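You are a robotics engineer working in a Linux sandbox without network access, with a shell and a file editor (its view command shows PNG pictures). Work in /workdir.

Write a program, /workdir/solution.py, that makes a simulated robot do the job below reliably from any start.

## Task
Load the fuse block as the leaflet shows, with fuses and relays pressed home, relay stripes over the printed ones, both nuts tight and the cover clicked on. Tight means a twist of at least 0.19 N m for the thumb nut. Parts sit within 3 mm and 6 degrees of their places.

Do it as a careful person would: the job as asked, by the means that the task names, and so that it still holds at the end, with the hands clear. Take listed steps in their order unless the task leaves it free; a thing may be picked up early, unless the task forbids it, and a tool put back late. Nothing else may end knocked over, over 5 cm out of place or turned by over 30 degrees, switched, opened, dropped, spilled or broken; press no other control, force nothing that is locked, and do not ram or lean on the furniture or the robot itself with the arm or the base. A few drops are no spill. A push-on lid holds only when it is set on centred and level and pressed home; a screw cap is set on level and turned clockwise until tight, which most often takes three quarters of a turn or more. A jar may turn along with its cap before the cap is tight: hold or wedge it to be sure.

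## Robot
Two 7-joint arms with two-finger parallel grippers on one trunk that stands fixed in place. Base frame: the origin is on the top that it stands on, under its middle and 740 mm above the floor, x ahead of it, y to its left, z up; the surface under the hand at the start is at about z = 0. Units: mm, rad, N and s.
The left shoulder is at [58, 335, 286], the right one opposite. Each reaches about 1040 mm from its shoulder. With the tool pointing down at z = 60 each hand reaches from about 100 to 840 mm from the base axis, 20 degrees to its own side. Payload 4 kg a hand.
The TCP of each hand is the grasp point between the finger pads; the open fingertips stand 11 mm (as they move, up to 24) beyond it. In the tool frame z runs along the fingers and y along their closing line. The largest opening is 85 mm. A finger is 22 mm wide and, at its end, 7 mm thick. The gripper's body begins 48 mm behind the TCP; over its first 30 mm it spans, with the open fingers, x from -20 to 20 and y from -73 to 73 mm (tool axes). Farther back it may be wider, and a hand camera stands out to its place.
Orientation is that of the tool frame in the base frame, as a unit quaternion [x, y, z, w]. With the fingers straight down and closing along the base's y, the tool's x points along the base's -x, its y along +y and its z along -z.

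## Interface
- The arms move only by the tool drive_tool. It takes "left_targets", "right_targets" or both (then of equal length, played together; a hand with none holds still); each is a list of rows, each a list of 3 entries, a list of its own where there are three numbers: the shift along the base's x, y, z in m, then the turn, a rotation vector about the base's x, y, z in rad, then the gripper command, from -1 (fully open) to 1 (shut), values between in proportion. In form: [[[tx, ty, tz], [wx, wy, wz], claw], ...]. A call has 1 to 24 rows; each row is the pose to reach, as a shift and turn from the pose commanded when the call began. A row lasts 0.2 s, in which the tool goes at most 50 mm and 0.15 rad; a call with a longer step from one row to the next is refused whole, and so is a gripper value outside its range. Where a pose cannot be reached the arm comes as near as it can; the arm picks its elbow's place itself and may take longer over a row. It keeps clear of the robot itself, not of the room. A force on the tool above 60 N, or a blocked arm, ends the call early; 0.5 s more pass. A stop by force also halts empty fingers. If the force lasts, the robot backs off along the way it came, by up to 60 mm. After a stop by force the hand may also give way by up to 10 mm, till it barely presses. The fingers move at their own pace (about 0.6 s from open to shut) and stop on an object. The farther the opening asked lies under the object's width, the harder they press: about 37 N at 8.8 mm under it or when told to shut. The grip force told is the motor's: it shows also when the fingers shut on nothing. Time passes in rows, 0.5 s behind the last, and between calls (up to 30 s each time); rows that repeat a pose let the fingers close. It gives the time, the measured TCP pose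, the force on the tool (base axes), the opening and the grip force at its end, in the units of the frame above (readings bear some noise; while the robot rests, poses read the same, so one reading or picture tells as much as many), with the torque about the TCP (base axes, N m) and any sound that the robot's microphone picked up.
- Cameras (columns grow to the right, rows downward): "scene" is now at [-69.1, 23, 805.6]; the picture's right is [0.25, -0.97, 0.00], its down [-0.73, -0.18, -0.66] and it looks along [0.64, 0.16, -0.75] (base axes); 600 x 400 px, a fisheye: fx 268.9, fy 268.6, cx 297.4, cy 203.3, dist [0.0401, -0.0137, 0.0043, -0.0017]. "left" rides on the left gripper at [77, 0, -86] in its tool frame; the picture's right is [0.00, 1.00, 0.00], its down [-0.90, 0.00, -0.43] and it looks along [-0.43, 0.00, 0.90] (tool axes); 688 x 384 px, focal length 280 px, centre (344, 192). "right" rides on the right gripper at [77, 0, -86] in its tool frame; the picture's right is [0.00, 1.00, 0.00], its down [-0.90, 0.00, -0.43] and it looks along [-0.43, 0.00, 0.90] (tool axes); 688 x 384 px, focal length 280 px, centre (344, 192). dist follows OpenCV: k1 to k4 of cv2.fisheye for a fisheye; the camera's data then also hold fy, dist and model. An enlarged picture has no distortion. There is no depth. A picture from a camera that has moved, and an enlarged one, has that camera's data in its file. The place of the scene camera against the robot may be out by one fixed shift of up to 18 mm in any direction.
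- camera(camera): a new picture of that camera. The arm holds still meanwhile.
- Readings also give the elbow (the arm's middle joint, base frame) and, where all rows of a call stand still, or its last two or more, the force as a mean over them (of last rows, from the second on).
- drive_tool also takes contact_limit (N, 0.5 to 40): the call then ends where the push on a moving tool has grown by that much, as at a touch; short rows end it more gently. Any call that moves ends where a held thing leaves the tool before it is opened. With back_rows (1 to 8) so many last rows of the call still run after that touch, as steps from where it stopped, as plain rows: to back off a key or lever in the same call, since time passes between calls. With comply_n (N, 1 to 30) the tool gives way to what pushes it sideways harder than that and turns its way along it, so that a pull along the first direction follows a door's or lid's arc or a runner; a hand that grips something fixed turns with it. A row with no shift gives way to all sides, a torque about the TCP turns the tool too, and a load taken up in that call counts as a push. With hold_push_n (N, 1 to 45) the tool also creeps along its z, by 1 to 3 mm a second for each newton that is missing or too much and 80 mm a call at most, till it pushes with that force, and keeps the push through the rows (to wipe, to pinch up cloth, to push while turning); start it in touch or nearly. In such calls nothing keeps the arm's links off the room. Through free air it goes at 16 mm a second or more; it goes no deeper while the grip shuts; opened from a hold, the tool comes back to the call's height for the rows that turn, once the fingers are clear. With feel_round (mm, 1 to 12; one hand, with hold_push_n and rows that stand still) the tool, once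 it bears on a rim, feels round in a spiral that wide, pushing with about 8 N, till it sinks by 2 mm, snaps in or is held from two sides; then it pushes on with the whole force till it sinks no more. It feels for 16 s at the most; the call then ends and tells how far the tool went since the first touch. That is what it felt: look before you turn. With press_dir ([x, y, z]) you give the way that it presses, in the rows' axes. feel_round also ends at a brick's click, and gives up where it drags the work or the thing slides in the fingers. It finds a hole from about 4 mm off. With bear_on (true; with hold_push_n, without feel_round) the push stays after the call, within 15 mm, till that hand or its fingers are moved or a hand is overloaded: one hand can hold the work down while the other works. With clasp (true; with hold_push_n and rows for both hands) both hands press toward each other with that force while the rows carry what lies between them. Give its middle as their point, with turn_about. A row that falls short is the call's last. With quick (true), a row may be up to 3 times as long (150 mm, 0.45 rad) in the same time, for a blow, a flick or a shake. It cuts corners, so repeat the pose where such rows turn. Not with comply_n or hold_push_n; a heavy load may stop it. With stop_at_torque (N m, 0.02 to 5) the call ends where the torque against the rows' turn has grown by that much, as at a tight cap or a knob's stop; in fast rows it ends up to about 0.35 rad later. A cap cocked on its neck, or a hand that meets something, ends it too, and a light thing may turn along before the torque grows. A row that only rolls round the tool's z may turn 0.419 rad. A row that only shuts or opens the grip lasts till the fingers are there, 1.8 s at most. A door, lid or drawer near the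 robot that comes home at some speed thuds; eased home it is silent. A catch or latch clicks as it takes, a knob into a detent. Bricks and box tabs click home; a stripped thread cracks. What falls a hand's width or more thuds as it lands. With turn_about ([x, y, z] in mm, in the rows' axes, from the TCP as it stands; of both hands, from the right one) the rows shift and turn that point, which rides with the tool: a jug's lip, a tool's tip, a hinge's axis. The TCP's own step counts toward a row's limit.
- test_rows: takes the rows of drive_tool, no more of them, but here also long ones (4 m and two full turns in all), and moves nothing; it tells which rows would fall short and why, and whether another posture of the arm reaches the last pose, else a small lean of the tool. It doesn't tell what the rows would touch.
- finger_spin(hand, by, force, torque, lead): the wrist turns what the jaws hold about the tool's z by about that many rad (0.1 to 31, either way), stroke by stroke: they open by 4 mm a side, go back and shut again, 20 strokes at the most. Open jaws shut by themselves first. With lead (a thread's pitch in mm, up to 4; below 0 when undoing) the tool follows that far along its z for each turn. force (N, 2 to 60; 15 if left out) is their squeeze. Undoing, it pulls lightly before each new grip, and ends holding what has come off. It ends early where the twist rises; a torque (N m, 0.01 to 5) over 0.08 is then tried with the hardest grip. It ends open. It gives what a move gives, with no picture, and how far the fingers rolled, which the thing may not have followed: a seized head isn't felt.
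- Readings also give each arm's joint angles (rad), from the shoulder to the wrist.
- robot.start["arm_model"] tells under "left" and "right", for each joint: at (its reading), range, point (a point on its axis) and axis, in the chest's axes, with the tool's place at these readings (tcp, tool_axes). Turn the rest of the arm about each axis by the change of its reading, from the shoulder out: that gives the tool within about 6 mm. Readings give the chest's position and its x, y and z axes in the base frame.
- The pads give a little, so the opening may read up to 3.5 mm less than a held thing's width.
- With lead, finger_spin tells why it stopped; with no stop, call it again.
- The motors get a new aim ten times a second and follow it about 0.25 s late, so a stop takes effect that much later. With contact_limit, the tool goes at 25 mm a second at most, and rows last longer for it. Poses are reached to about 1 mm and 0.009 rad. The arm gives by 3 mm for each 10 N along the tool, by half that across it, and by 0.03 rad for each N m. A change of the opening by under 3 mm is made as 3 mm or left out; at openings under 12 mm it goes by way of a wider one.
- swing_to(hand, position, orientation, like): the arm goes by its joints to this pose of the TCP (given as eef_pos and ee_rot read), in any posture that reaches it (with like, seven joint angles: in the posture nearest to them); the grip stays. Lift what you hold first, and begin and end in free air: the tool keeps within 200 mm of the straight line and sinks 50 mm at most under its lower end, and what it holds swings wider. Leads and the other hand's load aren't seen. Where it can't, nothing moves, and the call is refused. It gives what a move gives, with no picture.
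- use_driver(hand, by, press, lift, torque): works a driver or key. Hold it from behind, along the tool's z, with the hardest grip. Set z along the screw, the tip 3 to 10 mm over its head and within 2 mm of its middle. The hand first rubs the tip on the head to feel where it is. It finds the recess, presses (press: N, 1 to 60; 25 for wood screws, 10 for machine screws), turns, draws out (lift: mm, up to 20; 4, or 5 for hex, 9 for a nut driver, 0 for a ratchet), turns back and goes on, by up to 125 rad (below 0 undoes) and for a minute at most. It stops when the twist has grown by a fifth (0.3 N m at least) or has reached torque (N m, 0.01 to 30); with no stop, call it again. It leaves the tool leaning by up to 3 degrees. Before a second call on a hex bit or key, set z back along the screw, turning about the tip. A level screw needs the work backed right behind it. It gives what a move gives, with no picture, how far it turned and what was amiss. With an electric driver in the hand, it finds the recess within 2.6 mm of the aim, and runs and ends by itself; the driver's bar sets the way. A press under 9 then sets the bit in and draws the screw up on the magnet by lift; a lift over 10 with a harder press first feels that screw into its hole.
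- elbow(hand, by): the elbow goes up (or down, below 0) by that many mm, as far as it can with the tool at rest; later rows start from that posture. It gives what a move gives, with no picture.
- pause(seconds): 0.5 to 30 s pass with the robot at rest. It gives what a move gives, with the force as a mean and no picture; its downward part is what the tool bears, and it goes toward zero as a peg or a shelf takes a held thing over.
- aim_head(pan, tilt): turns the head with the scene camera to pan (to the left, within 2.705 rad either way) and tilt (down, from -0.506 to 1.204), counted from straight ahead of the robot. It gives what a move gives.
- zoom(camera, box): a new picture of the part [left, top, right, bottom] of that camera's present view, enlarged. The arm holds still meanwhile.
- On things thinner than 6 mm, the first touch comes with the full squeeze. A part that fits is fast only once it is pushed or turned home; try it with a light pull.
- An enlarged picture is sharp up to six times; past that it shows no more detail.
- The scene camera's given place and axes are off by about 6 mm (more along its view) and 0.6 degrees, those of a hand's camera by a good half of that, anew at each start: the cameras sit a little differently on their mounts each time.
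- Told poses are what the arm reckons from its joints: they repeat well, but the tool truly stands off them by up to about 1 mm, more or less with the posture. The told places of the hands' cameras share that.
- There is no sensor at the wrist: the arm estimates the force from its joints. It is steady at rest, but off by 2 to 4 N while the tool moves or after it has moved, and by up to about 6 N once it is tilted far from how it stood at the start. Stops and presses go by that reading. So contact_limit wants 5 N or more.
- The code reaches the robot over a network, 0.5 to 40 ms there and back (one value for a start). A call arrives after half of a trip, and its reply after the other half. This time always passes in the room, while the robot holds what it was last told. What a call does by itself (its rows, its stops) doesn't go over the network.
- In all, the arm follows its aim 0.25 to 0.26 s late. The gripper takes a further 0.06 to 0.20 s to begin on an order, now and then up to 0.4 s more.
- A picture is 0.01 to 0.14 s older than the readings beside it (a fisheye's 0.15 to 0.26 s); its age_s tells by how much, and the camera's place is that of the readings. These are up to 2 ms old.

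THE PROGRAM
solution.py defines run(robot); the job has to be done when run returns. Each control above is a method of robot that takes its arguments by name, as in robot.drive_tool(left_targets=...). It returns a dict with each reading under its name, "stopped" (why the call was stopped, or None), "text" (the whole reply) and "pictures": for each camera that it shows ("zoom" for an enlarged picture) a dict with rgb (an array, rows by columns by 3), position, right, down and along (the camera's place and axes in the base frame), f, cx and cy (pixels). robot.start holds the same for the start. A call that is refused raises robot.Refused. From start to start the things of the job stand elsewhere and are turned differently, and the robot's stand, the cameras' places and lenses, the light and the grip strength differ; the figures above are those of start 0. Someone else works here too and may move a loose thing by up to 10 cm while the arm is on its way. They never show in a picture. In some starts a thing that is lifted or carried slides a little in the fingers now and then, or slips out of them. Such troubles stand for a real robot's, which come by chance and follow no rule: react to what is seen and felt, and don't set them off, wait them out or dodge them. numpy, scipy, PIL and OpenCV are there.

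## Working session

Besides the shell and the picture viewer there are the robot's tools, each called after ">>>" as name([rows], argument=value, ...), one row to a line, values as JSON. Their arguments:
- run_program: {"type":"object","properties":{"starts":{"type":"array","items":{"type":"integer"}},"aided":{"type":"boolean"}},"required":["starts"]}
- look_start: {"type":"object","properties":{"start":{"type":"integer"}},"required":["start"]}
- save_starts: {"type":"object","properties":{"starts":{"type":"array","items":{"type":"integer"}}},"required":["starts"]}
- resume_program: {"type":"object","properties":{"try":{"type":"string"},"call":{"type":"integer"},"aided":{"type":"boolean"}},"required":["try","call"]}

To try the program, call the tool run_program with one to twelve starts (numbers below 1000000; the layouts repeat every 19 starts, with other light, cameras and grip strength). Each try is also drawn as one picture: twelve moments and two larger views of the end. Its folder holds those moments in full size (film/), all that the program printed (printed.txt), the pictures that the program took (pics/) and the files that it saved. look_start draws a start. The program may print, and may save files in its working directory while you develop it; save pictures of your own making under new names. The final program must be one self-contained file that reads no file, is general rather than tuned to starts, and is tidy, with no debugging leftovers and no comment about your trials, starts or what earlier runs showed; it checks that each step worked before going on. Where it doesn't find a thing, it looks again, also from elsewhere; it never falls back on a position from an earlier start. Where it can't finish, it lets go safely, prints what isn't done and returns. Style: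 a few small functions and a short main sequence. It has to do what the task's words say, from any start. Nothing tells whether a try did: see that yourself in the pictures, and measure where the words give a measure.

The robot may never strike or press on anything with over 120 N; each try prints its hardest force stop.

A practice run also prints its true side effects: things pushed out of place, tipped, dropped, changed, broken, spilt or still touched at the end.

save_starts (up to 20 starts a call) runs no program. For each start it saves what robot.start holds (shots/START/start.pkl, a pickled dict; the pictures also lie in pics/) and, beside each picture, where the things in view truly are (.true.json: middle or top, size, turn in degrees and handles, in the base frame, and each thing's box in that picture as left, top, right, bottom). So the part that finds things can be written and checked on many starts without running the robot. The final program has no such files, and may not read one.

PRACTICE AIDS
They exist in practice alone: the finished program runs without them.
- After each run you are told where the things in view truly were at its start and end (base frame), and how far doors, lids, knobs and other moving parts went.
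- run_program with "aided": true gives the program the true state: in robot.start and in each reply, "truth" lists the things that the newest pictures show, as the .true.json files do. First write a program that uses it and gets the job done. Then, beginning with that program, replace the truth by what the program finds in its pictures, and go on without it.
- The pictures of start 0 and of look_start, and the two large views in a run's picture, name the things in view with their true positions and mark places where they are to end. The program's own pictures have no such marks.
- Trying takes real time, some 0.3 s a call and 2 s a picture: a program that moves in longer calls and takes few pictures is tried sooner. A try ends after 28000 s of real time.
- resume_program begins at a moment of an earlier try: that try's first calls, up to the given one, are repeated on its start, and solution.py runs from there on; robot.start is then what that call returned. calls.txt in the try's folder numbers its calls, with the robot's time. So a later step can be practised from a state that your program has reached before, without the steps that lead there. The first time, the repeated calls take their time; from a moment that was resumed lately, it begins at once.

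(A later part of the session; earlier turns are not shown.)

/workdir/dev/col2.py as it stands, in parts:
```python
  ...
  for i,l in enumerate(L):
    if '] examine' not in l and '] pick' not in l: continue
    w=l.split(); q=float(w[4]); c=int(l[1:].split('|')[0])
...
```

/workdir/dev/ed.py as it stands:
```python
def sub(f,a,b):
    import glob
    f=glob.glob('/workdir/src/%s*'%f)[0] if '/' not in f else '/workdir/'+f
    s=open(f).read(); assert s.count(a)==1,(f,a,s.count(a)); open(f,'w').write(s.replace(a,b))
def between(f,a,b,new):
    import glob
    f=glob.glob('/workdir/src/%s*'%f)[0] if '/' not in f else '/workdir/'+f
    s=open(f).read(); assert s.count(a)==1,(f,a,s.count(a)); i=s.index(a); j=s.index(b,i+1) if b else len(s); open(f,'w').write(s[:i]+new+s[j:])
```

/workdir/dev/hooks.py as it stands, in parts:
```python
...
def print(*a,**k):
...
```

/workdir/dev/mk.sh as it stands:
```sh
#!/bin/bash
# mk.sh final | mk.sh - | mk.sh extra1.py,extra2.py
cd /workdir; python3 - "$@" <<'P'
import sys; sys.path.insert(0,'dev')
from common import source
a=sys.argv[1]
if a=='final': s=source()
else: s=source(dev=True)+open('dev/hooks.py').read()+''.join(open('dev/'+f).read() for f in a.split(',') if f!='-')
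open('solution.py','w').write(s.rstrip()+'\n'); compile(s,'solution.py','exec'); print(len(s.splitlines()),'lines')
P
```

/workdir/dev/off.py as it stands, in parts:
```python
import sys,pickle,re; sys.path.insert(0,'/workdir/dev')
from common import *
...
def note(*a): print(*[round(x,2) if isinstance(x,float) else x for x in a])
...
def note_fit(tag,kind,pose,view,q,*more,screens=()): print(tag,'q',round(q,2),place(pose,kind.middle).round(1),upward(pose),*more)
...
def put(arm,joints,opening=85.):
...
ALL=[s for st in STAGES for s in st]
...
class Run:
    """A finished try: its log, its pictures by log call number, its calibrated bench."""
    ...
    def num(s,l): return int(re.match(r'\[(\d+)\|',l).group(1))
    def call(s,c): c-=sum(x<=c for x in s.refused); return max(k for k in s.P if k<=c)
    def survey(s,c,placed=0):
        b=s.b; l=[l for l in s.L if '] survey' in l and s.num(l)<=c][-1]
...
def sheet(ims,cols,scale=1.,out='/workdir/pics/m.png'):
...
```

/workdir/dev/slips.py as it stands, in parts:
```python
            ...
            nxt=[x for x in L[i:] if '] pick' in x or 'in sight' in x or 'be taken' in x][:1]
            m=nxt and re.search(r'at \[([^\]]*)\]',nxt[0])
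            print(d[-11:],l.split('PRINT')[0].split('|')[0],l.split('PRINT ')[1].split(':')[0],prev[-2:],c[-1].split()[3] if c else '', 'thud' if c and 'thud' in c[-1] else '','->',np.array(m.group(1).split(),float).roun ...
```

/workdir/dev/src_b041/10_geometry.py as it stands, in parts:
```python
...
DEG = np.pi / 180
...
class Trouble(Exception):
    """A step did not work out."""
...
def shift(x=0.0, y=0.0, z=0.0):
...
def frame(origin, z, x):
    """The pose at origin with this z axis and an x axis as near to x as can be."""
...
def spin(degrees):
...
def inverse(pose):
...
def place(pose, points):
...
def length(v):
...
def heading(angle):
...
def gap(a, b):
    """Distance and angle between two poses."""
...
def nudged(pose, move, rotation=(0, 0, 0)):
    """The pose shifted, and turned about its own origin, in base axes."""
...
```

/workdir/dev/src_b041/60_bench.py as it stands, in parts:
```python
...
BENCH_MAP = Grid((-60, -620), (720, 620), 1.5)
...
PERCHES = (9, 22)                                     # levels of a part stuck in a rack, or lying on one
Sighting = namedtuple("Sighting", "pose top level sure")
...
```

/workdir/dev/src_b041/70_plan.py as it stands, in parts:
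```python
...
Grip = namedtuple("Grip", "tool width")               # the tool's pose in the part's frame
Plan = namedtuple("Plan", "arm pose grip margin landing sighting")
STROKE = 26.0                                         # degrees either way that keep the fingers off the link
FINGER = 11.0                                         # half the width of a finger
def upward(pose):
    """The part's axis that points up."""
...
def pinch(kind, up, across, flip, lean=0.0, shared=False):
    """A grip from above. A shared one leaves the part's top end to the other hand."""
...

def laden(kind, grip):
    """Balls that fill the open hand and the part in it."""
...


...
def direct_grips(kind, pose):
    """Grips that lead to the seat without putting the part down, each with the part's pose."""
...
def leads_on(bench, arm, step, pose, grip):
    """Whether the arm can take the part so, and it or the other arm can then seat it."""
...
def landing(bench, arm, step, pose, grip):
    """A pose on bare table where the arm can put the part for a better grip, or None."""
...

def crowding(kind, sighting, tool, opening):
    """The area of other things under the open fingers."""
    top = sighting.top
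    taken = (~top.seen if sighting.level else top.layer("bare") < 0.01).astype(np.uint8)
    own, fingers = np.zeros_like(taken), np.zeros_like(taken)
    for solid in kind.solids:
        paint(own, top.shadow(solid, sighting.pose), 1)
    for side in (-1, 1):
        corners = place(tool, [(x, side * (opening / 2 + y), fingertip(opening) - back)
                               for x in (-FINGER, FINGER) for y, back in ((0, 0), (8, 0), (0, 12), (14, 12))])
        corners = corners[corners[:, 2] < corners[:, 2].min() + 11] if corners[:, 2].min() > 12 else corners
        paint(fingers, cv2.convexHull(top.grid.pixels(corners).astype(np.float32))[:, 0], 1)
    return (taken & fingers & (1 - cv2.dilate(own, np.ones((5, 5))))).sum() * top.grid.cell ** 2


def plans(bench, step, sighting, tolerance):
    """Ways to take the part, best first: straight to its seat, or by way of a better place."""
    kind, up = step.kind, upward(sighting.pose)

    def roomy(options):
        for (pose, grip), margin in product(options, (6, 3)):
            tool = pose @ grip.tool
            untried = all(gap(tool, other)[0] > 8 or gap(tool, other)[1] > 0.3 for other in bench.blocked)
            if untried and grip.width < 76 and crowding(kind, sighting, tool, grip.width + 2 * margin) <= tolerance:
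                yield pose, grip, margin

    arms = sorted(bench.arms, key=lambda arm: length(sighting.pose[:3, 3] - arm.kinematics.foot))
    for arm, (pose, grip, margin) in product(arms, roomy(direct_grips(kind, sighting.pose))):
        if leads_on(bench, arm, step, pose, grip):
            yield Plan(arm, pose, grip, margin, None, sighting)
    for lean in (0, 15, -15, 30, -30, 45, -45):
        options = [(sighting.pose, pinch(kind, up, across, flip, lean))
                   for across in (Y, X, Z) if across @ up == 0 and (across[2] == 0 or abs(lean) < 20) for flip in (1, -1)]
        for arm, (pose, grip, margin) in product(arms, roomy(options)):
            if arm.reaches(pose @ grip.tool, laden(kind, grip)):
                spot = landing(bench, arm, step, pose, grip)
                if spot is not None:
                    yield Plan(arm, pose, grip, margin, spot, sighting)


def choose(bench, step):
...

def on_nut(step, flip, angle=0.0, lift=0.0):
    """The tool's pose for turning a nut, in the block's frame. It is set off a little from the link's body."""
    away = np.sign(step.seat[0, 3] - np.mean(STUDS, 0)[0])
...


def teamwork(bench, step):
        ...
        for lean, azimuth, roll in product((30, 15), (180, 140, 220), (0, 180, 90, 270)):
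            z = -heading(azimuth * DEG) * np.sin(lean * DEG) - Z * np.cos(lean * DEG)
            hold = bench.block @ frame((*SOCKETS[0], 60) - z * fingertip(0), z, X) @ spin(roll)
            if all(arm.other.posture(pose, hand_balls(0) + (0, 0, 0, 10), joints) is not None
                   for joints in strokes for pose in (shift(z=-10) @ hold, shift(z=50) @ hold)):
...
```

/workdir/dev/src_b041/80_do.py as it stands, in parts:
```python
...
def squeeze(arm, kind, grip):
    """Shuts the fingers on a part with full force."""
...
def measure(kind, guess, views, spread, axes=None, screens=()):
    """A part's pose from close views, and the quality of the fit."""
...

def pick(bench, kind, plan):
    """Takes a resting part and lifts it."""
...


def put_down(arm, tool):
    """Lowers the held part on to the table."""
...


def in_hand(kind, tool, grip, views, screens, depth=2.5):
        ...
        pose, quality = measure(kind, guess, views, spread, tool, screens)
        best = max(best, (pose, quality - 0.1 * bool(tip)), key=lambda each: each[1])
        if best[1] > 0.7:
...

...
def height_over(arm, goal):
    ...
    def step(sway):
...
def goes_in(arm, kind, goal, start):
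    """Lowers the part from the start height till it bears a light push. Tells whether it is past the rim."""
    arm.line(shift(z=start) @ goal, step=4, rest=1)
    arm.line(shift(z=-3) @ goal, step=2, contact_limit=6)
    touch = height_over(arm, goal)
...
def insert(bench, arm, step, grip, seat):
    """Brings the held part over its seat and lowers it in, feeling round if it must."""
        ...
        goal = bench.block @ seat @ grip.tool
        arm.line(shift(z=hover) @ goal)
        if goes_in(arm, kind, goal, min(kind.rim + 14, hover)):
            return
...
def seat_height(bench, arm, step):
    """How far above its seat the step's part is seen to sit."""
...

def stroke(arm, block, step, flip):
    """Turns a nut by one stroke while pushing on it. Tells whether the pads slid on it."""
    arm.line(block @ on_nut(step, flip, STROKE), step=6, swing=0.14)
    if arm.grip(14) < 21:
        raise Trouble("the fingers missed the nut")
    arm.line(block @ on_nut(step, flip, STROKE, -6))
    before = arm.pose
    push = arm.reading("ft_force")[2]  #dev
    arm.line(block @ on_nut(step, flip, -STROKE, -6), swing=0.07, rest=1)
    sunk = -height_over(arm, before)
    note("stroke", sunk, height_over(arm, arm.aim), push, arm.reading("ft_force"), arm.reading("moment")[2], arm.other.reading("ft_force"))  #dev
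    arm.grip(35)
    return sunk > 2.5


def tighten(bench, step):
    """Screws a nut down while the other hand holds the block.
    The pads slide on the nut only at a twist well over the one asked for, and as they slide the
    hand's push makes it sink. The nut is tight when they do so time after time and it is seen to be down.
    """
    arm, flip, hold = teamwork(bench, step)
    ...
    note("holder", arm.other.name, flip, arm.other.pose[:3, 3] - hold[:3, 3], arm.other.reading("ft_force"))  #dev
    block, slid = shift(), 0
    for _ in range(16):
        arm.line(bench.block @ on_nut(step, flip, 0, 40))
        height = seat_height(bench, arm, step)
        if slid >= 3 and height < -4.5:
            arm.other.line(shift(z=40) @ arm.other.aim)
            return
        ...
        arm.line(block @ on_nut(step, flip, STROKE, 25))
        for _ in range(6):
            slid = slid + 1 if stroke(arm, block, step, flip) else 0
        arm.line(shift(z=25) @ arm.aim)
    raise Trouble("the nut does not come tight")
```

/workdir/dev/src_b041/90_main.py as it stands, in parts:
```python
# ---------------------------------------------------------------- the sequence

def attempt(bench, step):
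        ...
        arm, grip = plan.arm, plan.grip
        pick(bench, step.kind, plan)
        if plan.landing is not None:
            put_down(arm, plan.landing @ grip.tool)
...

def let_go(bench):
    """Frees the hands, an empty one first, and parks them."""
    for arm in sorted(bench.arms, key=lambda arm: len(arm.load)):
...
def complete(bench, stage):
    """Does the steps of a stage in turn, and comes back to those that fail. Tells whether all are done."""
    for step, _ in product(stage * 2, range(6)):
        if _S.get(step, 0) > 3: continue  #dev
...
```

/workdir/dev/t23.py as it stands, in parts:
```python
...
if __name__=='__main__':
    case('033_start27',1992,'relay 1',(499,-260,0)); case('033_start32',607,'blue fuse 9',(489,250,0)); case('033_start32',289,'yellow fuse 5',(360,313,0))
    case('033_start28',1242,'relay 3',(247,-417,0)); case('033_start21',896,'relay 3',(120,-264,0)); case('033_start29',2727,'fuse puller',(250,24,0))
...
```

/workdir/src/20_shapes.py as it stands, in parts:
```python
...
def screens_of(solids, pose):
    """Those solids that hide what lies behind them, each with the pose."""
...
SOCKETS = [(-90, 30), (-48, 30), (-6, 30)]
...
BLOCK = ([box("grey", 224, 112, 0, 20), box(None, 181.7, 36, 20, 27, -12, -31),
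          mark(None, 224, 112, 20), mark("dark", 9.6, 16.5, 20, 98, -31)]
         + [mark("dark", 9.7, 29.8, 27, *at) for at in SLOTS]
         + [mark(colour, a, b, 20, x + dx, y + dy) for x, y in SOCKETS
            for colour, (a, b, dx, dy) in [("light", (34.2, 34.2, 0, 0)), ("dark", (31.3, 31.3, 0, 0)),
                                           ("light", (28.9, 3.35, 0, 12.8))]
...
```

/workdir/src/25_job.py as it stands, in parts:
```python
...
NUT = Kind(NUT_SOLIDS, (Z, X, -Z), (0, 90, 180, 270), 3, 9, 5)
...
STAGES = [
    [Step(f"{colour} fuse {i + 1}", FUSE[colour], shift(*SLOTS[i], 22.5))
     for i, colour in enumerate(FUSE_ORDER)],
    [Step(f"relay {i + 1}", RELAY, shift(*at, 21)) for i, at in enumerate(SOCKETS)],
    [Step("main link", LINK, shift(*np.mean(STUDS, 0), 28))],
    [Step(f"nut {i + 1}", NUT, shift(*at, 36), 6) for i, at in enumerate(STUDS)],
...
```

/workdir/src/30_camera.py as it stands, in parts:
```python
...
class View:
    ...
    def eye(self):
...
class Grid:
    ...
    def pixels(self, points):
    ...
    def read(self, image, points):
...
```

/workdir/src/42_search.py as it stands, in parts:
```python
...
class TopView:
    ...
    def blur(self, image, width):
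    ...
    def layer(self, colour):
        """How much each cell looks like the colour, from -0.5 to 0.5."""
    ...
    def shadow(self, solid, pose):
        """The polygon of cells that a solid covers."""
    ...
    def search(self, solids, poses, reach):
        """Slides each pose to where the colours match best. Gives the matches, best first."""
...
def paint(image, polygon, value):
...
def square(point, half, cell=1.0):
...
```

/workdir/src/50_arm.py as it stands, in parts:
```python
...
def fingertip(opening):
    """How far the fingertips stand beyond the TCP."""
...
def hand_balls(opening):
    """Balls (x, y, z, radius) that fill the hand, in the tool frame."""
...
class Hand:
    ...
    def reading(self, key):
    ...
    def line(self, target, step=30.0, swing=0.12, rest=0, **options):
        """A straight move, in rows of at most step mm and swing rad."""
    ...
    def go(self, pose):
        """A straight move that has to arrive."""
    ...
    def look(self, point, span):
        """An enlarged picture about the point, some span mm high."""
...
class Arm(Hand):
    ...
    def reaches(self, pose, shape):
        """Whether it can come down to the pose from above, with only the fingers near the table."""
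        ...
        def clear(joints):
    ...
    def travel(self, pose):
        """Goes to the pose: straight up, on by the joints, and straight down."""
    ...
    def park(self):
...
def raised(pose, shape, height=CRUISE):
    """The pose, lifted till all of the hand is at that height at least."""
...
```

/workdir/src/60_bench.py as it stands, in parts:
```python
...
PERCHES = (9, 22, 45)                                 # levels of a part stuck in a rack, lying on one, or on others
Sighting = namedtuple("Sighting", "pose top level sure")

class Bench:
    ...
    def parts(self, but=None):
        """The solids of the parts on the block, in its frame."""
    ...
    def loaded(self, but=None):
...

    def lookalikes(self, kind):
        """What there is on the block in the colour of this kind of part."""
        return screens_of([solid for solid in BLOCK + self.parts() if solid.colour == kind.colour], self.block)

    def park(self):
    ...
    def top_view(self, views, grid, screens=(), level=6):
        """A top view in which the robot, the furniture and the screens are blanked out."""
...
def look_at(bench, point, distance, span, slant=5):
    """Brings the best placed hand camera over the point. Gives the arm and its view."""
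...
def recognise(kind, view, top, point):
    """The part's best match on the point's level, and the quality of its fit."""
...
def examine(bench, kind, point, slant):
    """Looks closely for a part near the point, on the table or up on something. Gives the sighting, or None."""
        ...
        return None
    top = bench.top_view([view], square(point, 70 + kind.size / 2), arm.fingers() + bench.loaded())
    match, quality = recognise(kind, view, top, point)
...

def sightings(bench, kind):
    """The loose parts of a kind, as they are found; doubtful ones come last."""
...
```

```bash
cd /workdir; cat > /tmp/e.py <<'E'
from ed import *
sub('60','''    def lookalikes(self, kind):
        """What there is on the block in the colour of this kind of part."""
        return screens_of([solid for solid in BLOCK + self.parts() if solid.colour == kind.colour], self.block)
''','''    def lookalikes(self, kind):
        return [(solid, pose) for solid, pose in self.loaded() if solid.colour == kind.colour]
''')
sub('60','''Sighting = namedtuple("Sighting", "pose top level sure")''','''Sighting = namedtuple("Sighting", "pose top level sure")''')
between('60','''    top = bench.top_view([view], square(point, 70''','''def sightings(''','''    top = bench.top_view([view], square(point, 70 + kind.size / 2), arm.fingers() + bench.lookalikes(kind))
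    match, quality = recognise(kind, view, top, point)
    level, middle = 0, place(match.pose, kind.middle)
    if top.grid.read(top.blur(top.layer("table") > 0, 1.8 * kind.size), middle) < 0.35:
        for height in PERCHES:
            other, its = recognise(kind, view, top, middle + (view.eye - middle) * height / view.eye[2]
                                   - middle[2] * (1 - height / view.eye[2]) * Z)
            if its * other.share > quality * match.share:
                match, quality, level = other, its, height
    note_fit("examine", kind, match.pose, view, quality, match.score, match.share, level)  #dev
    sure = quality > (0.78 if kind is NUT else 0.55) and match.share > (0.1 if quality > 0.8 else 0.55)
    if not sure and (quality < 0.5 or match.share < 0.35):
        return None
    if 0 < level < PERCHES[-1]:
        top = bench.top_view([view], top.grid, arm.fingers() + bench.loaded())
    return Sighting(match.pose, top, level, sure)


def searches(bench, kind):
    """Top views to search, each with the slant for close looks.

    First comes the place where a part was lost, then the head's view, then the hands' as they
    sweep. A slanting look escapes glare, and it alone tells which way up a nut lies.
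    """
    def sweep(points, half, slant):
        for point in points:
            arm, view = look_at(bench, point, 330, 1.75 * half, slant)
            if arm is not None:
                yield bench.top_view([view], square(point, half, 1.5), arm.fingers() + bench.lookalikes(kind)), slant

    slant, lost, bench.lost = 25 if kind is NUT else 5, bench.lost, []
    yield from sweep(lost, 120, 25)
    yield from ((bench.top, slant), (bench.top, 30))
    seen = bench.top.blur(bench.top.seen | bench.off_limits, 200)
    points = sorted((np.array([x, y, 0]) for x in (170, 420) for y in (-460, -230, 0, 230, 460)),
                    key=lambda point: BENCH_MAP.read(seen, point))
    yield from sweep(points, 260, slant)
    yield from sweep(points, 260, 35)


''')
# planning
sub('70','''def laden(kind, grip):''','''def poke(point, lean, azimuth, roll):
    """The pose in which the shut fingertips touch the point, leaning toward the azimuth (degrees)."""
    out = heading(azimuth * DEG)
    tool = frame(point, -out * np.sin(lean * DEG) - Z * np.cos(lean * DEG), out) @ spin(roll)
    tips = place(tool, list(product((-FINGER, FINGER), (-7, 7), [fingertip(0)])))
    return shift(*point - tips[tips[:, 2] < tips[:, 2].min() + 1].mean(0)) @ tool


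def laden(kind, grip):''')
between('70','''def crowding(''','''def on_nut(''','''def crowding(kind, sighting, tool, opening):
    """The area of other things under the open fingers."""
    top = sighting.top
    taken = (~top.seen if sighting.level else top.layer("bare") < 0.01).astype(np.uint8)
    own, fingers = np.zeros_like(taken), np.zeros_like(taken)
    for solid in kind.solids:
        paint(own, top.shadow(solid, sighting.pose), 1)
    for side in (-1, 1):
        corners = place(tool, [(x, side * (opening / 2 + y), fingertip(opening) - back)
                               for x in (-FINGER, FINGER) for y, back in ((0, 0), (8, 0), (14, 12), (18, 22))])
        corners = corners[corners[:, 2] < max(corners[:, 2].min() + 11, 28)]
        paint(fingers, cv2.convexHull(top.grid.pixels(corners).astype(np.float32))[:, 0], 1)
    return (taken & fingers & (1 - cv2.dilate(own, np.ones((5, 5))))).sum() * top.grid.cell ** 2


def untried(bench, tool):
    """Whether the fingers have not failed in this pose before, either way round."""
    apart = [gap(tool @ spin(angle), other) for other in bench.blocked for angle in (0, 180)]
    return all(distance > 8 or angle > 0.2 for distance, angle in apart)


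def nearest_arms(bench, sighting):
    return sorted(bench.arms, key=lambda arm: length(sighting.pose[:3, 3] - arm.kinematics.foot))


def plans(bench, step, sighting, tolerance):
    """Ways to take the part, best first: straight to its seat, or by way of a better place."""
    kind, up, arms = step.kind, upward(sighting.pose), nearest_arms(bench, sighting)

    def roomy(options):
        for (pose, grip), margin in product(options, (6, 3)):
            tool, opening = pose @ grip.tool, grip.width + 2 * margin
            if opening < 85 and untried(bench, tool) and crowding(kind, sighting, tool, opening) <= tolerance:
                yield pose, grip, margin

    for arm, (pose, grip, margin) in product(arms, roomy(direct_grips(kind, sighting.pose))):
        if leads_on(bench, arm, step, pose, grip):
            yield Plan(arm, pose, grip, margin, None, sighting)
    for lean in (0, 15, -15, 30, -30, 45, -45):
        options = [(sighting.pose, pinch(kind, up, across, flip, lean)) for across in (Y, X, Z)
                   if across @ up == 0 and (across[2] == 0 or abs(lean) < 20) for flip in (1, -1)]
        for arm, (pose, grip, margin) in product(arms, roomy(options)):
            if arm.reaches(pose @ grip.tool, laden(kind, grip)):
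                spot = landing(bench, arm, step, pose, grip)
                if spot is not None:
                    yield Plan(arm, pose, grip, margin, spot, sighting)


def drags(bench, kind, sighting):
    """Ways to slide a hemmed-in part out to barer table, under the shut fingertips."""
    pose, shape, patch = sighting.pose, hand_balls(0), square(np.zeros(3), 1, 0.1).points(0)
    crown = np.append(place(pose, kind.middle)[:2], place(pose, kind.solids[0].corners)[:, 2].max())

    def bareness(move, radius):
        points = crown + move + radius * patch[length(patch) < 1]
        return np.mean([top.grid.read(top.layer("bare"), points) > 0.01 for top in (sighting.top, bench.top)], 0).round(1).clip(0, 0.5).mean()

    moves = sorted((60 * heading(angle * DEG) for angle in range(0, 360, 20)), key=lambda move: -(
        bareness(move, 45) + sum(bareness(share * move, 20) for share in (0.4, 0.7, 1))))
    for lean, arm, azimuth, roll in product((0, 20, 35, 45), nearest_arms(bench, sighting),
                                            range(0, 360, 30), (0, 180, 90, 270)):
        tool = poke(crown, lean, azimuth, roll)
        if not sighting.level and untried(bench, tool) and arm.reaches(tool, shape):
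            for move in moves[:4]:
                if arm.reaches(shift(*move) @ tool, shape):
                    yield Plan(arm, pose, Grip(inverse(pose) @ tool, 0), 0, shift(*move) @ pose, sighting)


def choose(bench, step):
    """A plan for fetching the step's part: with the fingers well clear of other things, if it can be."""
    loose = sum(each.kind is step.kind and each not in bench.placed for stage in STAGES for each in stage)
    seen = []
    for sighting in islice(sightings(bench, step.kind), loose):
        seen.append(sighting)
        for plan in plans(bench, step, sighting, 15):
            return plan
        if sighting.level:
            break
    for tolerance, sighting in product((60, None, 150, 400), seen[::-1]):
        for plan in plans(bench, step, sighting, tolerance) if tolerance else drags(bench, step.kind, sighting):
            return plan
    bench.blocked.clear()
    raise Trouble("the part cannot be taken" if seen else "the part is not in sight")


''')
sub('70','''            z = -heading(azimuth * DEG) * np.sin(lean * DEG) - Z * np.cos(lean * DEG)
            hold = bench.block @ frame((*SOCKETS[0], 60) - z * fingertip(0), z, X) @ spin(roll)
''','''            hold = bench.block @ poke(np.array([*SOCKETS[0], 57]), lean, azimuth, roll)
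''')
# doing
between('80','''def pick(''','''def put_down(''','''def approach(bench, kind, plan):
    """Measures a resting part from close by, and brings the fingers down to it."""
    arm, grip, sighting = plan.arm, plan.grip, plan.sighting
    bench.blocked.append(plan.pose @ grip.tool)
    arm.other.park()
    arm.width = grip.width + 2 * plan.margin
    arm.travel(shift(z=55) @ plan.pose @ grip.tool)
    middle, yaw = place(plan.pose, kind.middle), 120 / kind.size
    views = [arm.look(middle, 50 + kind.size)]
    pose, quality = measure(kind, plan.pose, views, (2.5, 2.5, 0.5, 0.3, 0.3, yaw), None, arm.fingers())
    if sighting.level or quality < 0.55:
        screens = arm.fingers()
        arm.line(shift(z=15) @ arm.aim @ shift(x=-40))
        views.append(arm.look(middle, 50 + kind.size))
        pose, quality = measure(kind, plan.pose, views, (3, 3, 5, 2 * yaw, 2 * yaw, yaw), None, screens)
    note_fit("pick", kind, pose, views[0], quality, len(views), pose[2, :3])  #dev
    if quality < (0.3 if sighting.sure else 0.45):
        raise Trouble("the part is no longer there")
    goal = (pose if quality > 0.45 else plan.pose) @ grip.tool
    arm.go(shift(z=42) @ goal)
    arm.line(goal, step=5, contact_limit=8)
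    if gap(arm.pose, goal)[0] > (3.5 if grip.width else 9):
        raise Trouble("the fingers came down on something")


def pick(bench, kind, plan):
    """Takes a resting part and lifts it."""
    approach(bench, kind, plan)
    squeeze(plan.arm, kind, plan.grip)
    bench.blocked.pop()
    plan.arm.line(raised(plan.arm.aim, plan.arm.shape), step=20)


def drag(bench, kind, plan):
    """Slides a part over the table, with the fingertips pressed on it."""
    approach(bench, kind, plan)
    arm = plan.arm
    arm.push(10, 5, press_dir=[0, 0, -1])
    note("drag", arm.pose[:3, 3], arm.reading("ft_force"))  #dev
    arm.line(nudged(arm.aim, (plan.landing - plan.pose)[:3, 3]), step=4, hold_push_n=10, press_dir=[0, 0, -1])
    note("dragged", arm.pose[:3, 3], arm.reading("ft_force"))  #dev
    arm.line(shift(z=50) @ arm.aim)


''')
sub('80','''    arm.line(shift(z=start) @ goal, step=4, rest=1)
''','''    arm.line(shift(z=start) @ goal, step=4, rest=1, contact_limit=9)
    if height_over(arm, goal) > start + 4:
        raise Trouble("something lies in the way")
''')
sub('80','''        arm.line(shift(z=hover) @ goal)
        if goes_in''','''        arm.go(shift(z=hover) @ goal)
        if goes_in''')
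sub('80','''(pose, quality - 0.1 * bool(tip))''','''(pose, quality - 0.1 * bool(tip) - 0.04 * bool(slide))''')
between('80','''def stroke(''','''# ---------------------------------------------------------------- the sequence''' if False else '''def tighten(''','''def stroke(arm, block, step, flip):
    """Turns a nut by one stroke while pushing on it. Gives how far the hand sank meanwhile."""
    arm.line(block @ on_nut(step, flip, STROKE), step=6, swing=0.14)
    if arm.grip(14) < 21:
        raise Trouble("the fingers missed the nut")
    arm.line(block @ on_nut(step, flip, STROKE, -6))
    before = arm.pose
    push = arm.reading("ft_force")[2]  #dev
    arm.line(block @ on_nut(step, flip, -STROKE, -6), swing=0.07, rest=1)
    sunk = -height_over(arm, before)
    note("stroke", sunk, height_over(arm, arm.aim), push, arm.reading("ft_force"), arm.reading("moment")[2], arm.other.reading("ft_force"))  #dev
    arm.grip(35)
    return sunk


''')
sub('80','''    hand's push makes it sink. The nut is tight when they do so time after time and it is seen to be down.
''','''    hand's push makes it sink. The nut is tight when they go on doing so, long after it is seen to be down.
''')
sub('80','''    block, slid = shift(), 0
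    for _ in range(16):
        arm.line(bench.block @ on_nut(step, flip, 0, 40))
        height = seat_height(bench, arm, step)
        if slid >= 3 and height < -4.5:
''','''    block, down, slid = shift(), 0, 0
    for _ in range(18):
        arm.line(bench.block @ on_nut(step, flip, 0, 40))
        down += seat_height(bench, arm, step) < -4.5
        if down > 3 and slid > 1:
''')
sub('80','''        for _ in range(6):
            slid = slid + 1 if stroke(arm, block, step, flip) else 0
''','''        slid = slid + 1 if np.median([stroke(arm, block, step, flip) for _ in range(6)]) > 1.5 else 0
''')
sub('90','''        pick(bench, step.kind, plan)
''','''        if not grip.width:
            drag(bench, step.kind, plan)
            return False
        pick(bench, step.kind, plan)
''')
sub('90','''product(stage * 2, range(6))''','''product(stage * 2, range(8))''')
sub('90','''            let_go(bench)
    return True  #dev''','''            bench.lost = [arm.aim[:3, 3] * (1, 1, 0) for arm in bench.arms if len(arm.load)]
            let_go(bench)
    return True  #dev''')
sub('70','''        return np.mean([top.grid.read(top.layer("bare"), points) > 0.01 for top in (sighting.top, bench.top)], 0).round(1).clip(0, 0.5).mean()
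''','''        return np.any([top.grid.read(top.layer("bare"), points) > 0.01 for top in (sighting.top, bench.top)], 0).mean()
''')
E
PYTHONPATH=dev python3 /tmp/e.py; dev/mk.sh -
cat > dev/t30.py <<'E'
import sys; sys.path.insert(0,'/workdir/dev')
from off import *
import off
def case(r,c,name,placed,side):
    R=Run(r); t=time.time(); b=R.survey(c,placed); print('survey %.1fs'%(time.time()-t)); st=[s for s in ALL if s.name==name][0]
    l=[l for l in R.L if '] examine' in l and R.num(l)==c][0]; pt=np.array(re.search(r'at \[([^\]]*)\]',l).group(1).split(),float)*(1,1,0)
    arm=b.arms[side]; v=R.view(c,arm); off.look_at=lambda *a:(arm,v); s=examine(b,st.kind,pt,5); put(arm,arm.parked)
    for tol in (15,60,None,150):
        t=time.time(); p=next(plans(b,st,s,tol) if tol else drags(b,st.kind,s),None)
        print('  ',r,name,'tol',tol,'%.1fs'%(time.time()-t),p and (p.arm.name,p.grip.width,p.margin,(p.pose@p.grip.tool)[:3,2].round(2),None if p.landing is None else (p.landing-p.pose)[:3,3].round()))
    return b.top.rgb*(.35+.65*b.top.seen[...,None]), s.top.rgb*(.35+.65*s.top.seen[...,None])
ims=[case('041_start38',579,'blue fuse 9',8,0),case('041_start46',506,'green fuse 7',6,0),case('041_start50',592,'blue fuse 9',8,0),case('041_start40',1321,'relay 3',11,1)]
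f=lambda i,s:cv2.resize(np.rot90(np.clip(i,0,255).astype(np.uint8))[:,::-1].copy(),None,fx=s,fy=s)
sheet([f(a,.6) for a,b in ims]+[f(b,1.8) for a,b in ims],4)
E
python3 dev/t30.py
```

```text
1766 lines
find 0.79
find 0.76
survey 1.0s
examine q 0.59 [123.3 283.8   4.6] [1. 0. 0.] 471.91156005859375 0.7355803 0
   041_start38 blue fuse 9 tol 15 0.0s None
   041_start38 blue fuse 9 tol 60 0.0s None
   041_start38 blue fuse 9 tol None 0.2s ('left', 0, 0, array([-0.29,  0.5 , -0.82]), array([-30., -52.,   0.]))
   041_start38 blue fuse 9 tol 150 0.0s None
find 0.86
find 0.83
survey 0.9s
examine q 0.88 [166.2 305.5   4.5] [1. 0. 0.] 258.4988098144531 0.4059978 0
   041_start46 green fuse 7 tol 15 0.0s None
   041_start46 green fuse 7 tol 60 0.1s ('right', np.float64(30.0), 6, array([-0.23,  0.44, -0.87]), array([129., 156.,   0.]))
   041_start46 green fuse 7 tol None 0.1s ('right', 0, 0, array([-0.34,  0.  , -0.94]), array([-30., -52.,   0.]))
   041_start46 green fuse 7 tol 150 0.1s ('right', np.float64(30.0), 6, array([-0.23,  0.44, -0.87]), array([129., 156.,   0.]))
find 0.82
find 0.76
survey 1.0s
examine q 0.95 [495.2 132.3   4.6] [1. 0. 0.] 489.31158447265625 0.86903757 0
   041_start50 blue fuse 9 tol 15 0.0s None
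   041_start50 blue fuse 9 tol 60 0.0s None
   041_start50 blue fuse 9 tol None 0.0s ('left', 0, 0, array([ 0.,  0., -1.]), array([-60.,   0.,   0.]))
   041_start50 blue fuse 9 tol 150 0.0s None
find 0.83
find 0.77
survey 1.0s
examine q 0.48 [ 114.1 -268.8   13.9] [1. 0. 0.] 290.10601806640625 0.27224666 0Traceback (most recent call last):
  File "/workdir/dev/t30.py", line 12, in <module>
    ims=[case('041_start38',579,'blue fuse 9',8,0),case('041_start46',506,'green fuse 7',6,0),case('041_start50',592,'blue fuse 9',8,0),case('041_start40',1321,'relay 3',11,1)]
                                                                                                                                        ~~~~^^^^^^^^^^^^^^^^^^^^^^^^^^^^^^^^^^^
  File "/workdir/dev/t30.py", line 9, in case
    t=time.time(); p=next(plans(b,st,s,tol) if tol else drags(b,st.kind,s),None)
                     ~~~~^^^^^^^^^^^^^^^^^^^^^^^^^^^^^^^^^^^^^^^^^^^^^^^^^^^^^^^
  File "<string>", line 1257, in plans
AttributeError: 'NoneType' object has no attribute 'pose'
```

View /workdir/pics/m.png

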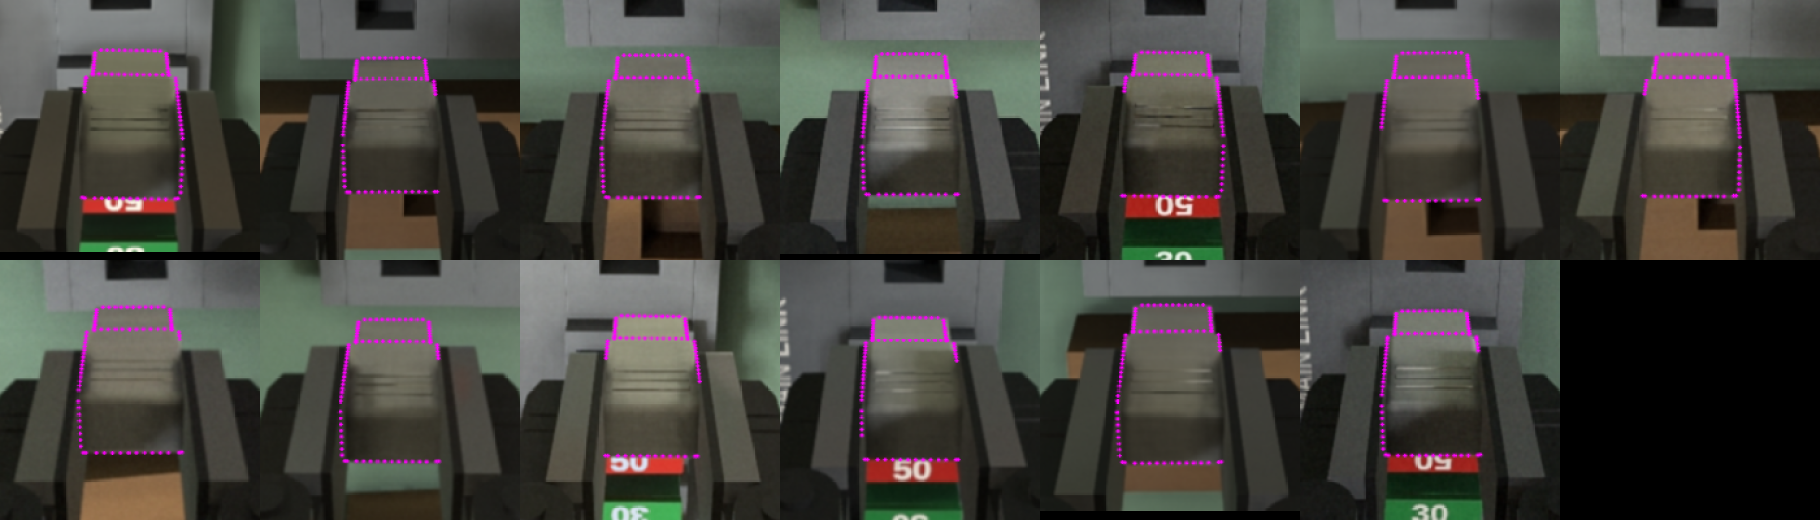

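```bash
cd /workdir; ls; wc -l src/*; cat dev/t30.py
```

```text
dev
pics
runs
shots
solution.py
src
start0
  101 src/10_geometry.py
   80 src/20_shapes.py
   47 src/25_job.py
  101 src/30_camera.py
   96 src/40_fit.py
  113 src/42_search.py
  313 src/50_arm.py
  263 src/60_bench.py
  221 src/70_plan.py
  317 src/80_do.py
   69 src/90_main.py
 1721 total
import sys; sys.path.insert(0,'/workdir/dev')
from off import *
import off
def case(r,c,name,placed,side):
    R=Run(r); t=time.time(); b=R.survey(c,placed); print('survey %.1fs'%(time.time()-t)); st=[s for s in ALL if s.name==name][0]
    l=[l for l in R.L if '] examine' in l and R.num(l)==c][0]; pt=np.array(re.search(r'at \[([^\]]*)\]',l).group(1).split(),float)*(1,1,0)
    arm=b.arms[side]; v=R.view(c,arm); off.look_at=lambda *a:(arm,v); s=examine(b,st.kind,pt,5); put(arm,arm.parked)
    for tol in (15,60,None,150):
        t=time.time(); p=next(plans(b,st,s,tol) if tol else drags(b,st.kind,s),None)
        print('  ',r,name,'tol',tol,'%.1fs'%(time.time()-t),p and (p.arm.name,p.grip.width,p.margin,(p.pose@p.grip.tool)[:3,2].round(2),None if p.landing is None else (p.landing-p.pose)[:3,3].round()))
    return b.top.rgb*(.35+.65*b.top.seen[...,None]), s.top.rgb*(.35+.65*s.top.seen[...,None])
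ims=[case('041_start38',579,'blue fuse 9',8,0),case('041_start46',506,'green fuse 7',6,0),case('041_start50',592,'blue fuse 9',8,0),case('041_start40',1321,'relay 3',11,1)]
f=lambda i,s:cv2.resize(np.rot90(np.clip(i,0,255).astype(np.uint8))[:,::-1].copy(),None,fx=s,fy=s)
sheet([f(a,.6) for a,b in ims]+[f(b,1.8) for a,b in ims],4)
```

```bash
cd /workdir; cat src/10_geometry.py src/20_shapes.py src/25_job.py
```

```text
"""Load the fuse block as its leaflet shows.

The head camera finds the parts; the hand cameras, calibrated on the block, measure them by
fitting their outlines. Fuses and relays lie on their sides, so one hand picks each up and
passes it to the other, which plugs it in from above. Lengths are in mm; poses are 4 x 4.
"""
from collections import namedtuple
from contextlib import suppress
from itertools import islice, product

import cv2
import numpy as np
from scipy.optimize import least_squares
from scipy.spatial import ConvexHull
from scipy.spatial.distance import cdist
from scipy.spatial.transform import Rotation

DEG = np.pi / 180
X, Y, Z = np.eye(3)


class Trouble(Exception):
    """A step did not work out."""


class Refusal(Trouble):
    """The robot would not make a move."""


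# ---------------------------------------------------------------- poses

def shift(x=0.0, y=0.0, z=0.0):
    pose = np.eye(4)
    pose[:3, 3] = x, y, z
    return pose


def turn(vector):
    pose = np.eye(4)
    pose[:3, :3] = cv2.Rodrigues(np.asarray(vector, float))[0]
    return pose


def frame(origin, z, x):
    """The pose at origin with this z axis and an x axis as near to x as can be."""
    z = unit(z)
    x = unit(x - z * np.dot(x, z))
    pose = shift(*origin)
    pose[:3, :3] = np.column_stack([x, np.cross(z, x), z])
    return pose


def spin(degrees):
    return turn(Z * degrees * DEG)


def inverse(pose):
    return np.linalg.inv(pose)


def place(pose, points):
    return np.asarray(points, float) @ pose[:3, :3].T + pose[:3, 3]


def unit(v):
    v = np.asarray(v, float)
    return v / np.maximum(np.linalg.norm(v, axis=-1, keepdims=True), 1e-9)


def length(v):
    return np.linalg.norm(v, axis=-1)


def heading(angle):
    return np.array([np.cos(angle), np.sin(angle), 0.0])


def bearing(vector):
    return np.arctan2(vector[1], vector[0])


def rotation_between(a, b):
    return Rotation.from_matrix(b[:3, :3] @ a[:3, :3].T).as_rotvec()


def gap(a, b):
    """Distance and angle between two poses."""
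    return length(b[:3, 3] - a[:3, 3]), length(rotation_between(a, b))


def nudged(pose, move, rotation=(0, 0, 0)):
    """The pose shifted, and turned about its own origin, in base axes."""
    result = turn(rotation) @ pose
    result[:3, 3] = pose[:3, 3] + move
    return result


def blend(a, b, share):
    return nudged(a, share * (b[:3, 3] - a[:3, 3]), share * rotation_between(a, b))


# ---------------------------------------------------------------- shapes

class Solid:
    """A convex piece of one colour."""

    def __init__(self, colour, corners):
        self.colour, self.corners = colour, np.array(corners, float)
        self.planes = np.unique(ConvexHull(self.corners).equations.round(4), axis=0)
        self.flat = np.ptp(self.corners[:, 2]) < 0.1
        self.opaque = not self.flat and colour != "clear"

    def shows(self, pose, eye):
        """A flat mark is seen only from above, or from below if it lies on the underside."""
        level = self.corners[0, 2]
        return not self.flat or (place(inverse(pose), eye)[2] - level) * (1 if level > 1 else -1) > 20

    def hides(self, eye, points, margin):
        """Which of the points lie behind it, when it is grown by the margin."""
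        rate = (points - eye) @ self.planes[:, :3].T
        share = (margin - self.planes[:, 3] - self.planes[:, :3] @ eye) / np.where(rate == 0, 1e-9, rate)
        enters, leaves = np.where(rate < 0, share, 0).max(1), np.where(rate >= 0, share, 1).min(1)
        return enters < np.minimum(leaves, 1)

    def distance(self, spheres):
        """How far the nearest of the balls is from it, at least."""
        return ((spheres[:, :3] @ self.planes[:, :3].T + self.planes[:, 3]).max(1) - spheres[:, 3]).min()


def screens_of(solids, pose):
    """Those solids that hide what lies behind them, each with the pose."""
    return [(solid, pose) for solid in solids if solid.opaque]


def stack(colour, levels, x=0.0, y=0.0):
    """A solid through rectangles, each given as length, width and z."""
    return Solid(colour, [(x + i * a / 2, y + j * b / 2, z)
                          for a, b, z in levels for i, j in product((-1, 1), repeat=2)])


def box(colour, a, b, low, high, x=0.0, y=0.0):
    return stack(colour, [(a, b, low), (a, b, high)], x, y)


def mark(colour, a, b, z, x=0.0, y=0.0):
    return box(colour, a, b, z, z + 0.01, x, y)


def disc(colour, diameter, low, high, x=0.0, y=0.0):
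    return Solid(colour, [heading(angle * DEG) * diameter / 2 + (x, y, z)
                          for angle in range(0, 360, 15) for z in (low, high)])


BLADES = [(7, 1.6, 0, 8), (1.6, 7, 8.4, 0), (1.6, 7, -8.4, 0), (1.6, 7, 0, -7.5)]
SLOTS = [(-92 + 20 * i, -31) for i in range(9)]
SOCKETS = [(-90, 30), (-48, 30), (-6, 30)]
STUDS = [(42, 30), (92, 30)]

BLOCK = ([box("grey", 224, 112, 0, 20), box(None, 181.7, 36, 20, 27, -12, -31),
          mark(None, 224, 112, 20), mark("dark", 9.6, 16.5, 20, 98, -31)]
         + [mark("dark", 9.7, 29.8, 27, *at) for at in SLOTS]
         + [mark(colour, a, b, 20, x + dx, y + dy) for x, y in SOCKETS
            for colour, (a, b, dx, dy) in [("light", (34.2, 34.2, 0, 0)), ("dark", (31.3, 31.3, 0, 0)),
                                           ("light", (28.9, 3.35, 0, 12.8))]
            + [("dark", blade) for blade in BLADES]]
         + [disc("brass", 18, 20, 28, *at) for at in STUDS])


def fuse_solids(colour):
    return ([stack(colour, [(7.6, 27.4, 0), (8.8, 28.6, 1.5), (9.2, 30, 19.5), (9.2, 30, 22)])]
            + [box("metal", 0.8, 8, -12.3, 0, 0, y) for y in (-8, 8)])


RELAY_SOLIDS = ([box("black", 27.7, 27.7, 0.2, 25.9), mark("white", 25, 4, 26, 0, 10.5)]
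                + [box("brass", a - 0.5, b - 0.5, -12, 0, x, y) for a, b, x, y in BLADES])
LINK_SOLIDS = [box("purple", 18, 18, 2, 15), box("metal", 68, 18, 0, 2)]
NUT_SOLIDS = [disc("brass", 26, 4, 14)] + [disc("dark", 6.3, z, z + 0.01) for z in (0, 14)]
PULLER_SOLIDS = [stack("ivory", [(12, 18, 13), (12, 18, 36), (9, 15, 38)]), box("ivory", 8.8, 15.6, 0, 13)]
COVER_SOLIDS = [box("clear", 187, 41, 0, 30)] + [mark("dark", 120, 1.6, 30.4, 0, y) for y in (-14, 14)]


# ---------------------------------------------------------------- the job

class Kind:
    """A sort of part.

    rests are its axes that may point up while it lies loose, turns the angles at which it fits
    its seat, and tips the level on it down to which the fingers reach when they seat it. If it
    misses its way in, it comes to rest rim mm above its seat; below gate mm it is surely in.
    press is the force that clicks it home.
    """

    def __init__(self, solids, rests, turns, tips, rim, gate, press=0):
        self.solids, self.rests, self.turns = solids, rests, turns
        self.tips, self.rim, self.gate, self.press = tips, rim, gate, press
        self.corners = np.vstack([solid.corners for solid in solids])
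        self.middle, self.colour = solids[0].corners.mean(0), solids[0].colour
        self.size = np.ptp(self.corners, axis=0).max()


class Step:
    """A part with its seat on the block. A nut goes on down its thread from there."""

    def __init__(self, name, kind, seat, thread=0):
        self.name, self.kind, self.seat = name, kind, seat
        solids = [Solid(solid.colour, place(seat, solid.corners) - thread * Z) for solid in kind.solids]
        self.showing = [solid for solid in solids if solid.corners[:, 2].max() > 24 and kind is not COVER]


FUSE_ORDER = ["yellow", "red", "green", "blue", "yellow", "orange", "green", "red", "blue"]
FUSE = {colour: Kind(fuse_solids(colour), (X, Y, Z, -Z), (0, 180), 11, 12, 8.5, 24) for colour in FUSE_ORDER}
RELAY = Kind(RELAY_SOLIDS, (X, Y, Z, -X, -Y, -Z), (0,), 14, 11, 6.3, 26)
LINK = Kind(LINK_SOLIDS, (Z, Y, -Z), (0, 180), 4, 17, 9)
NUT = Kind(NUT_SOLIDS, (Z, X, -Z), (0, 90, 180, 270), 3, 9, 5)
PULLER = Kind(PULLER_SOLIDS, (Z, X, Y), (0, 180), 24, 13, 7)
COVER = Kind(COVER_SOLIDS, (Z,), (0, 180), 12, 7, 4, 30)

STAGES = [
    [Step(f"{colour} fuse {i + 1}", FUSE[colour], shift(*SLOTS[i], 22.5))
     for i, colour in enumerate(FUSE_ORDER)],
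    [Step(f"relay {i + 1}", RELAY, shift(*at, 21)) for i, at in enumerate(SOCKETS)],
    [Step("main link", LINK, shift(*np.mean(STUDS, 0), 28))],
    [Step(f"nut {i + 1}", NUT, shift(*at, 36), 6) for i, at in enumerate(STUDS)],
    [Step("fuse puller", PULLER, shift(98, -31, 7))],
    [Step("cover", COVER, shift(-12, -31, 20))],
]
```

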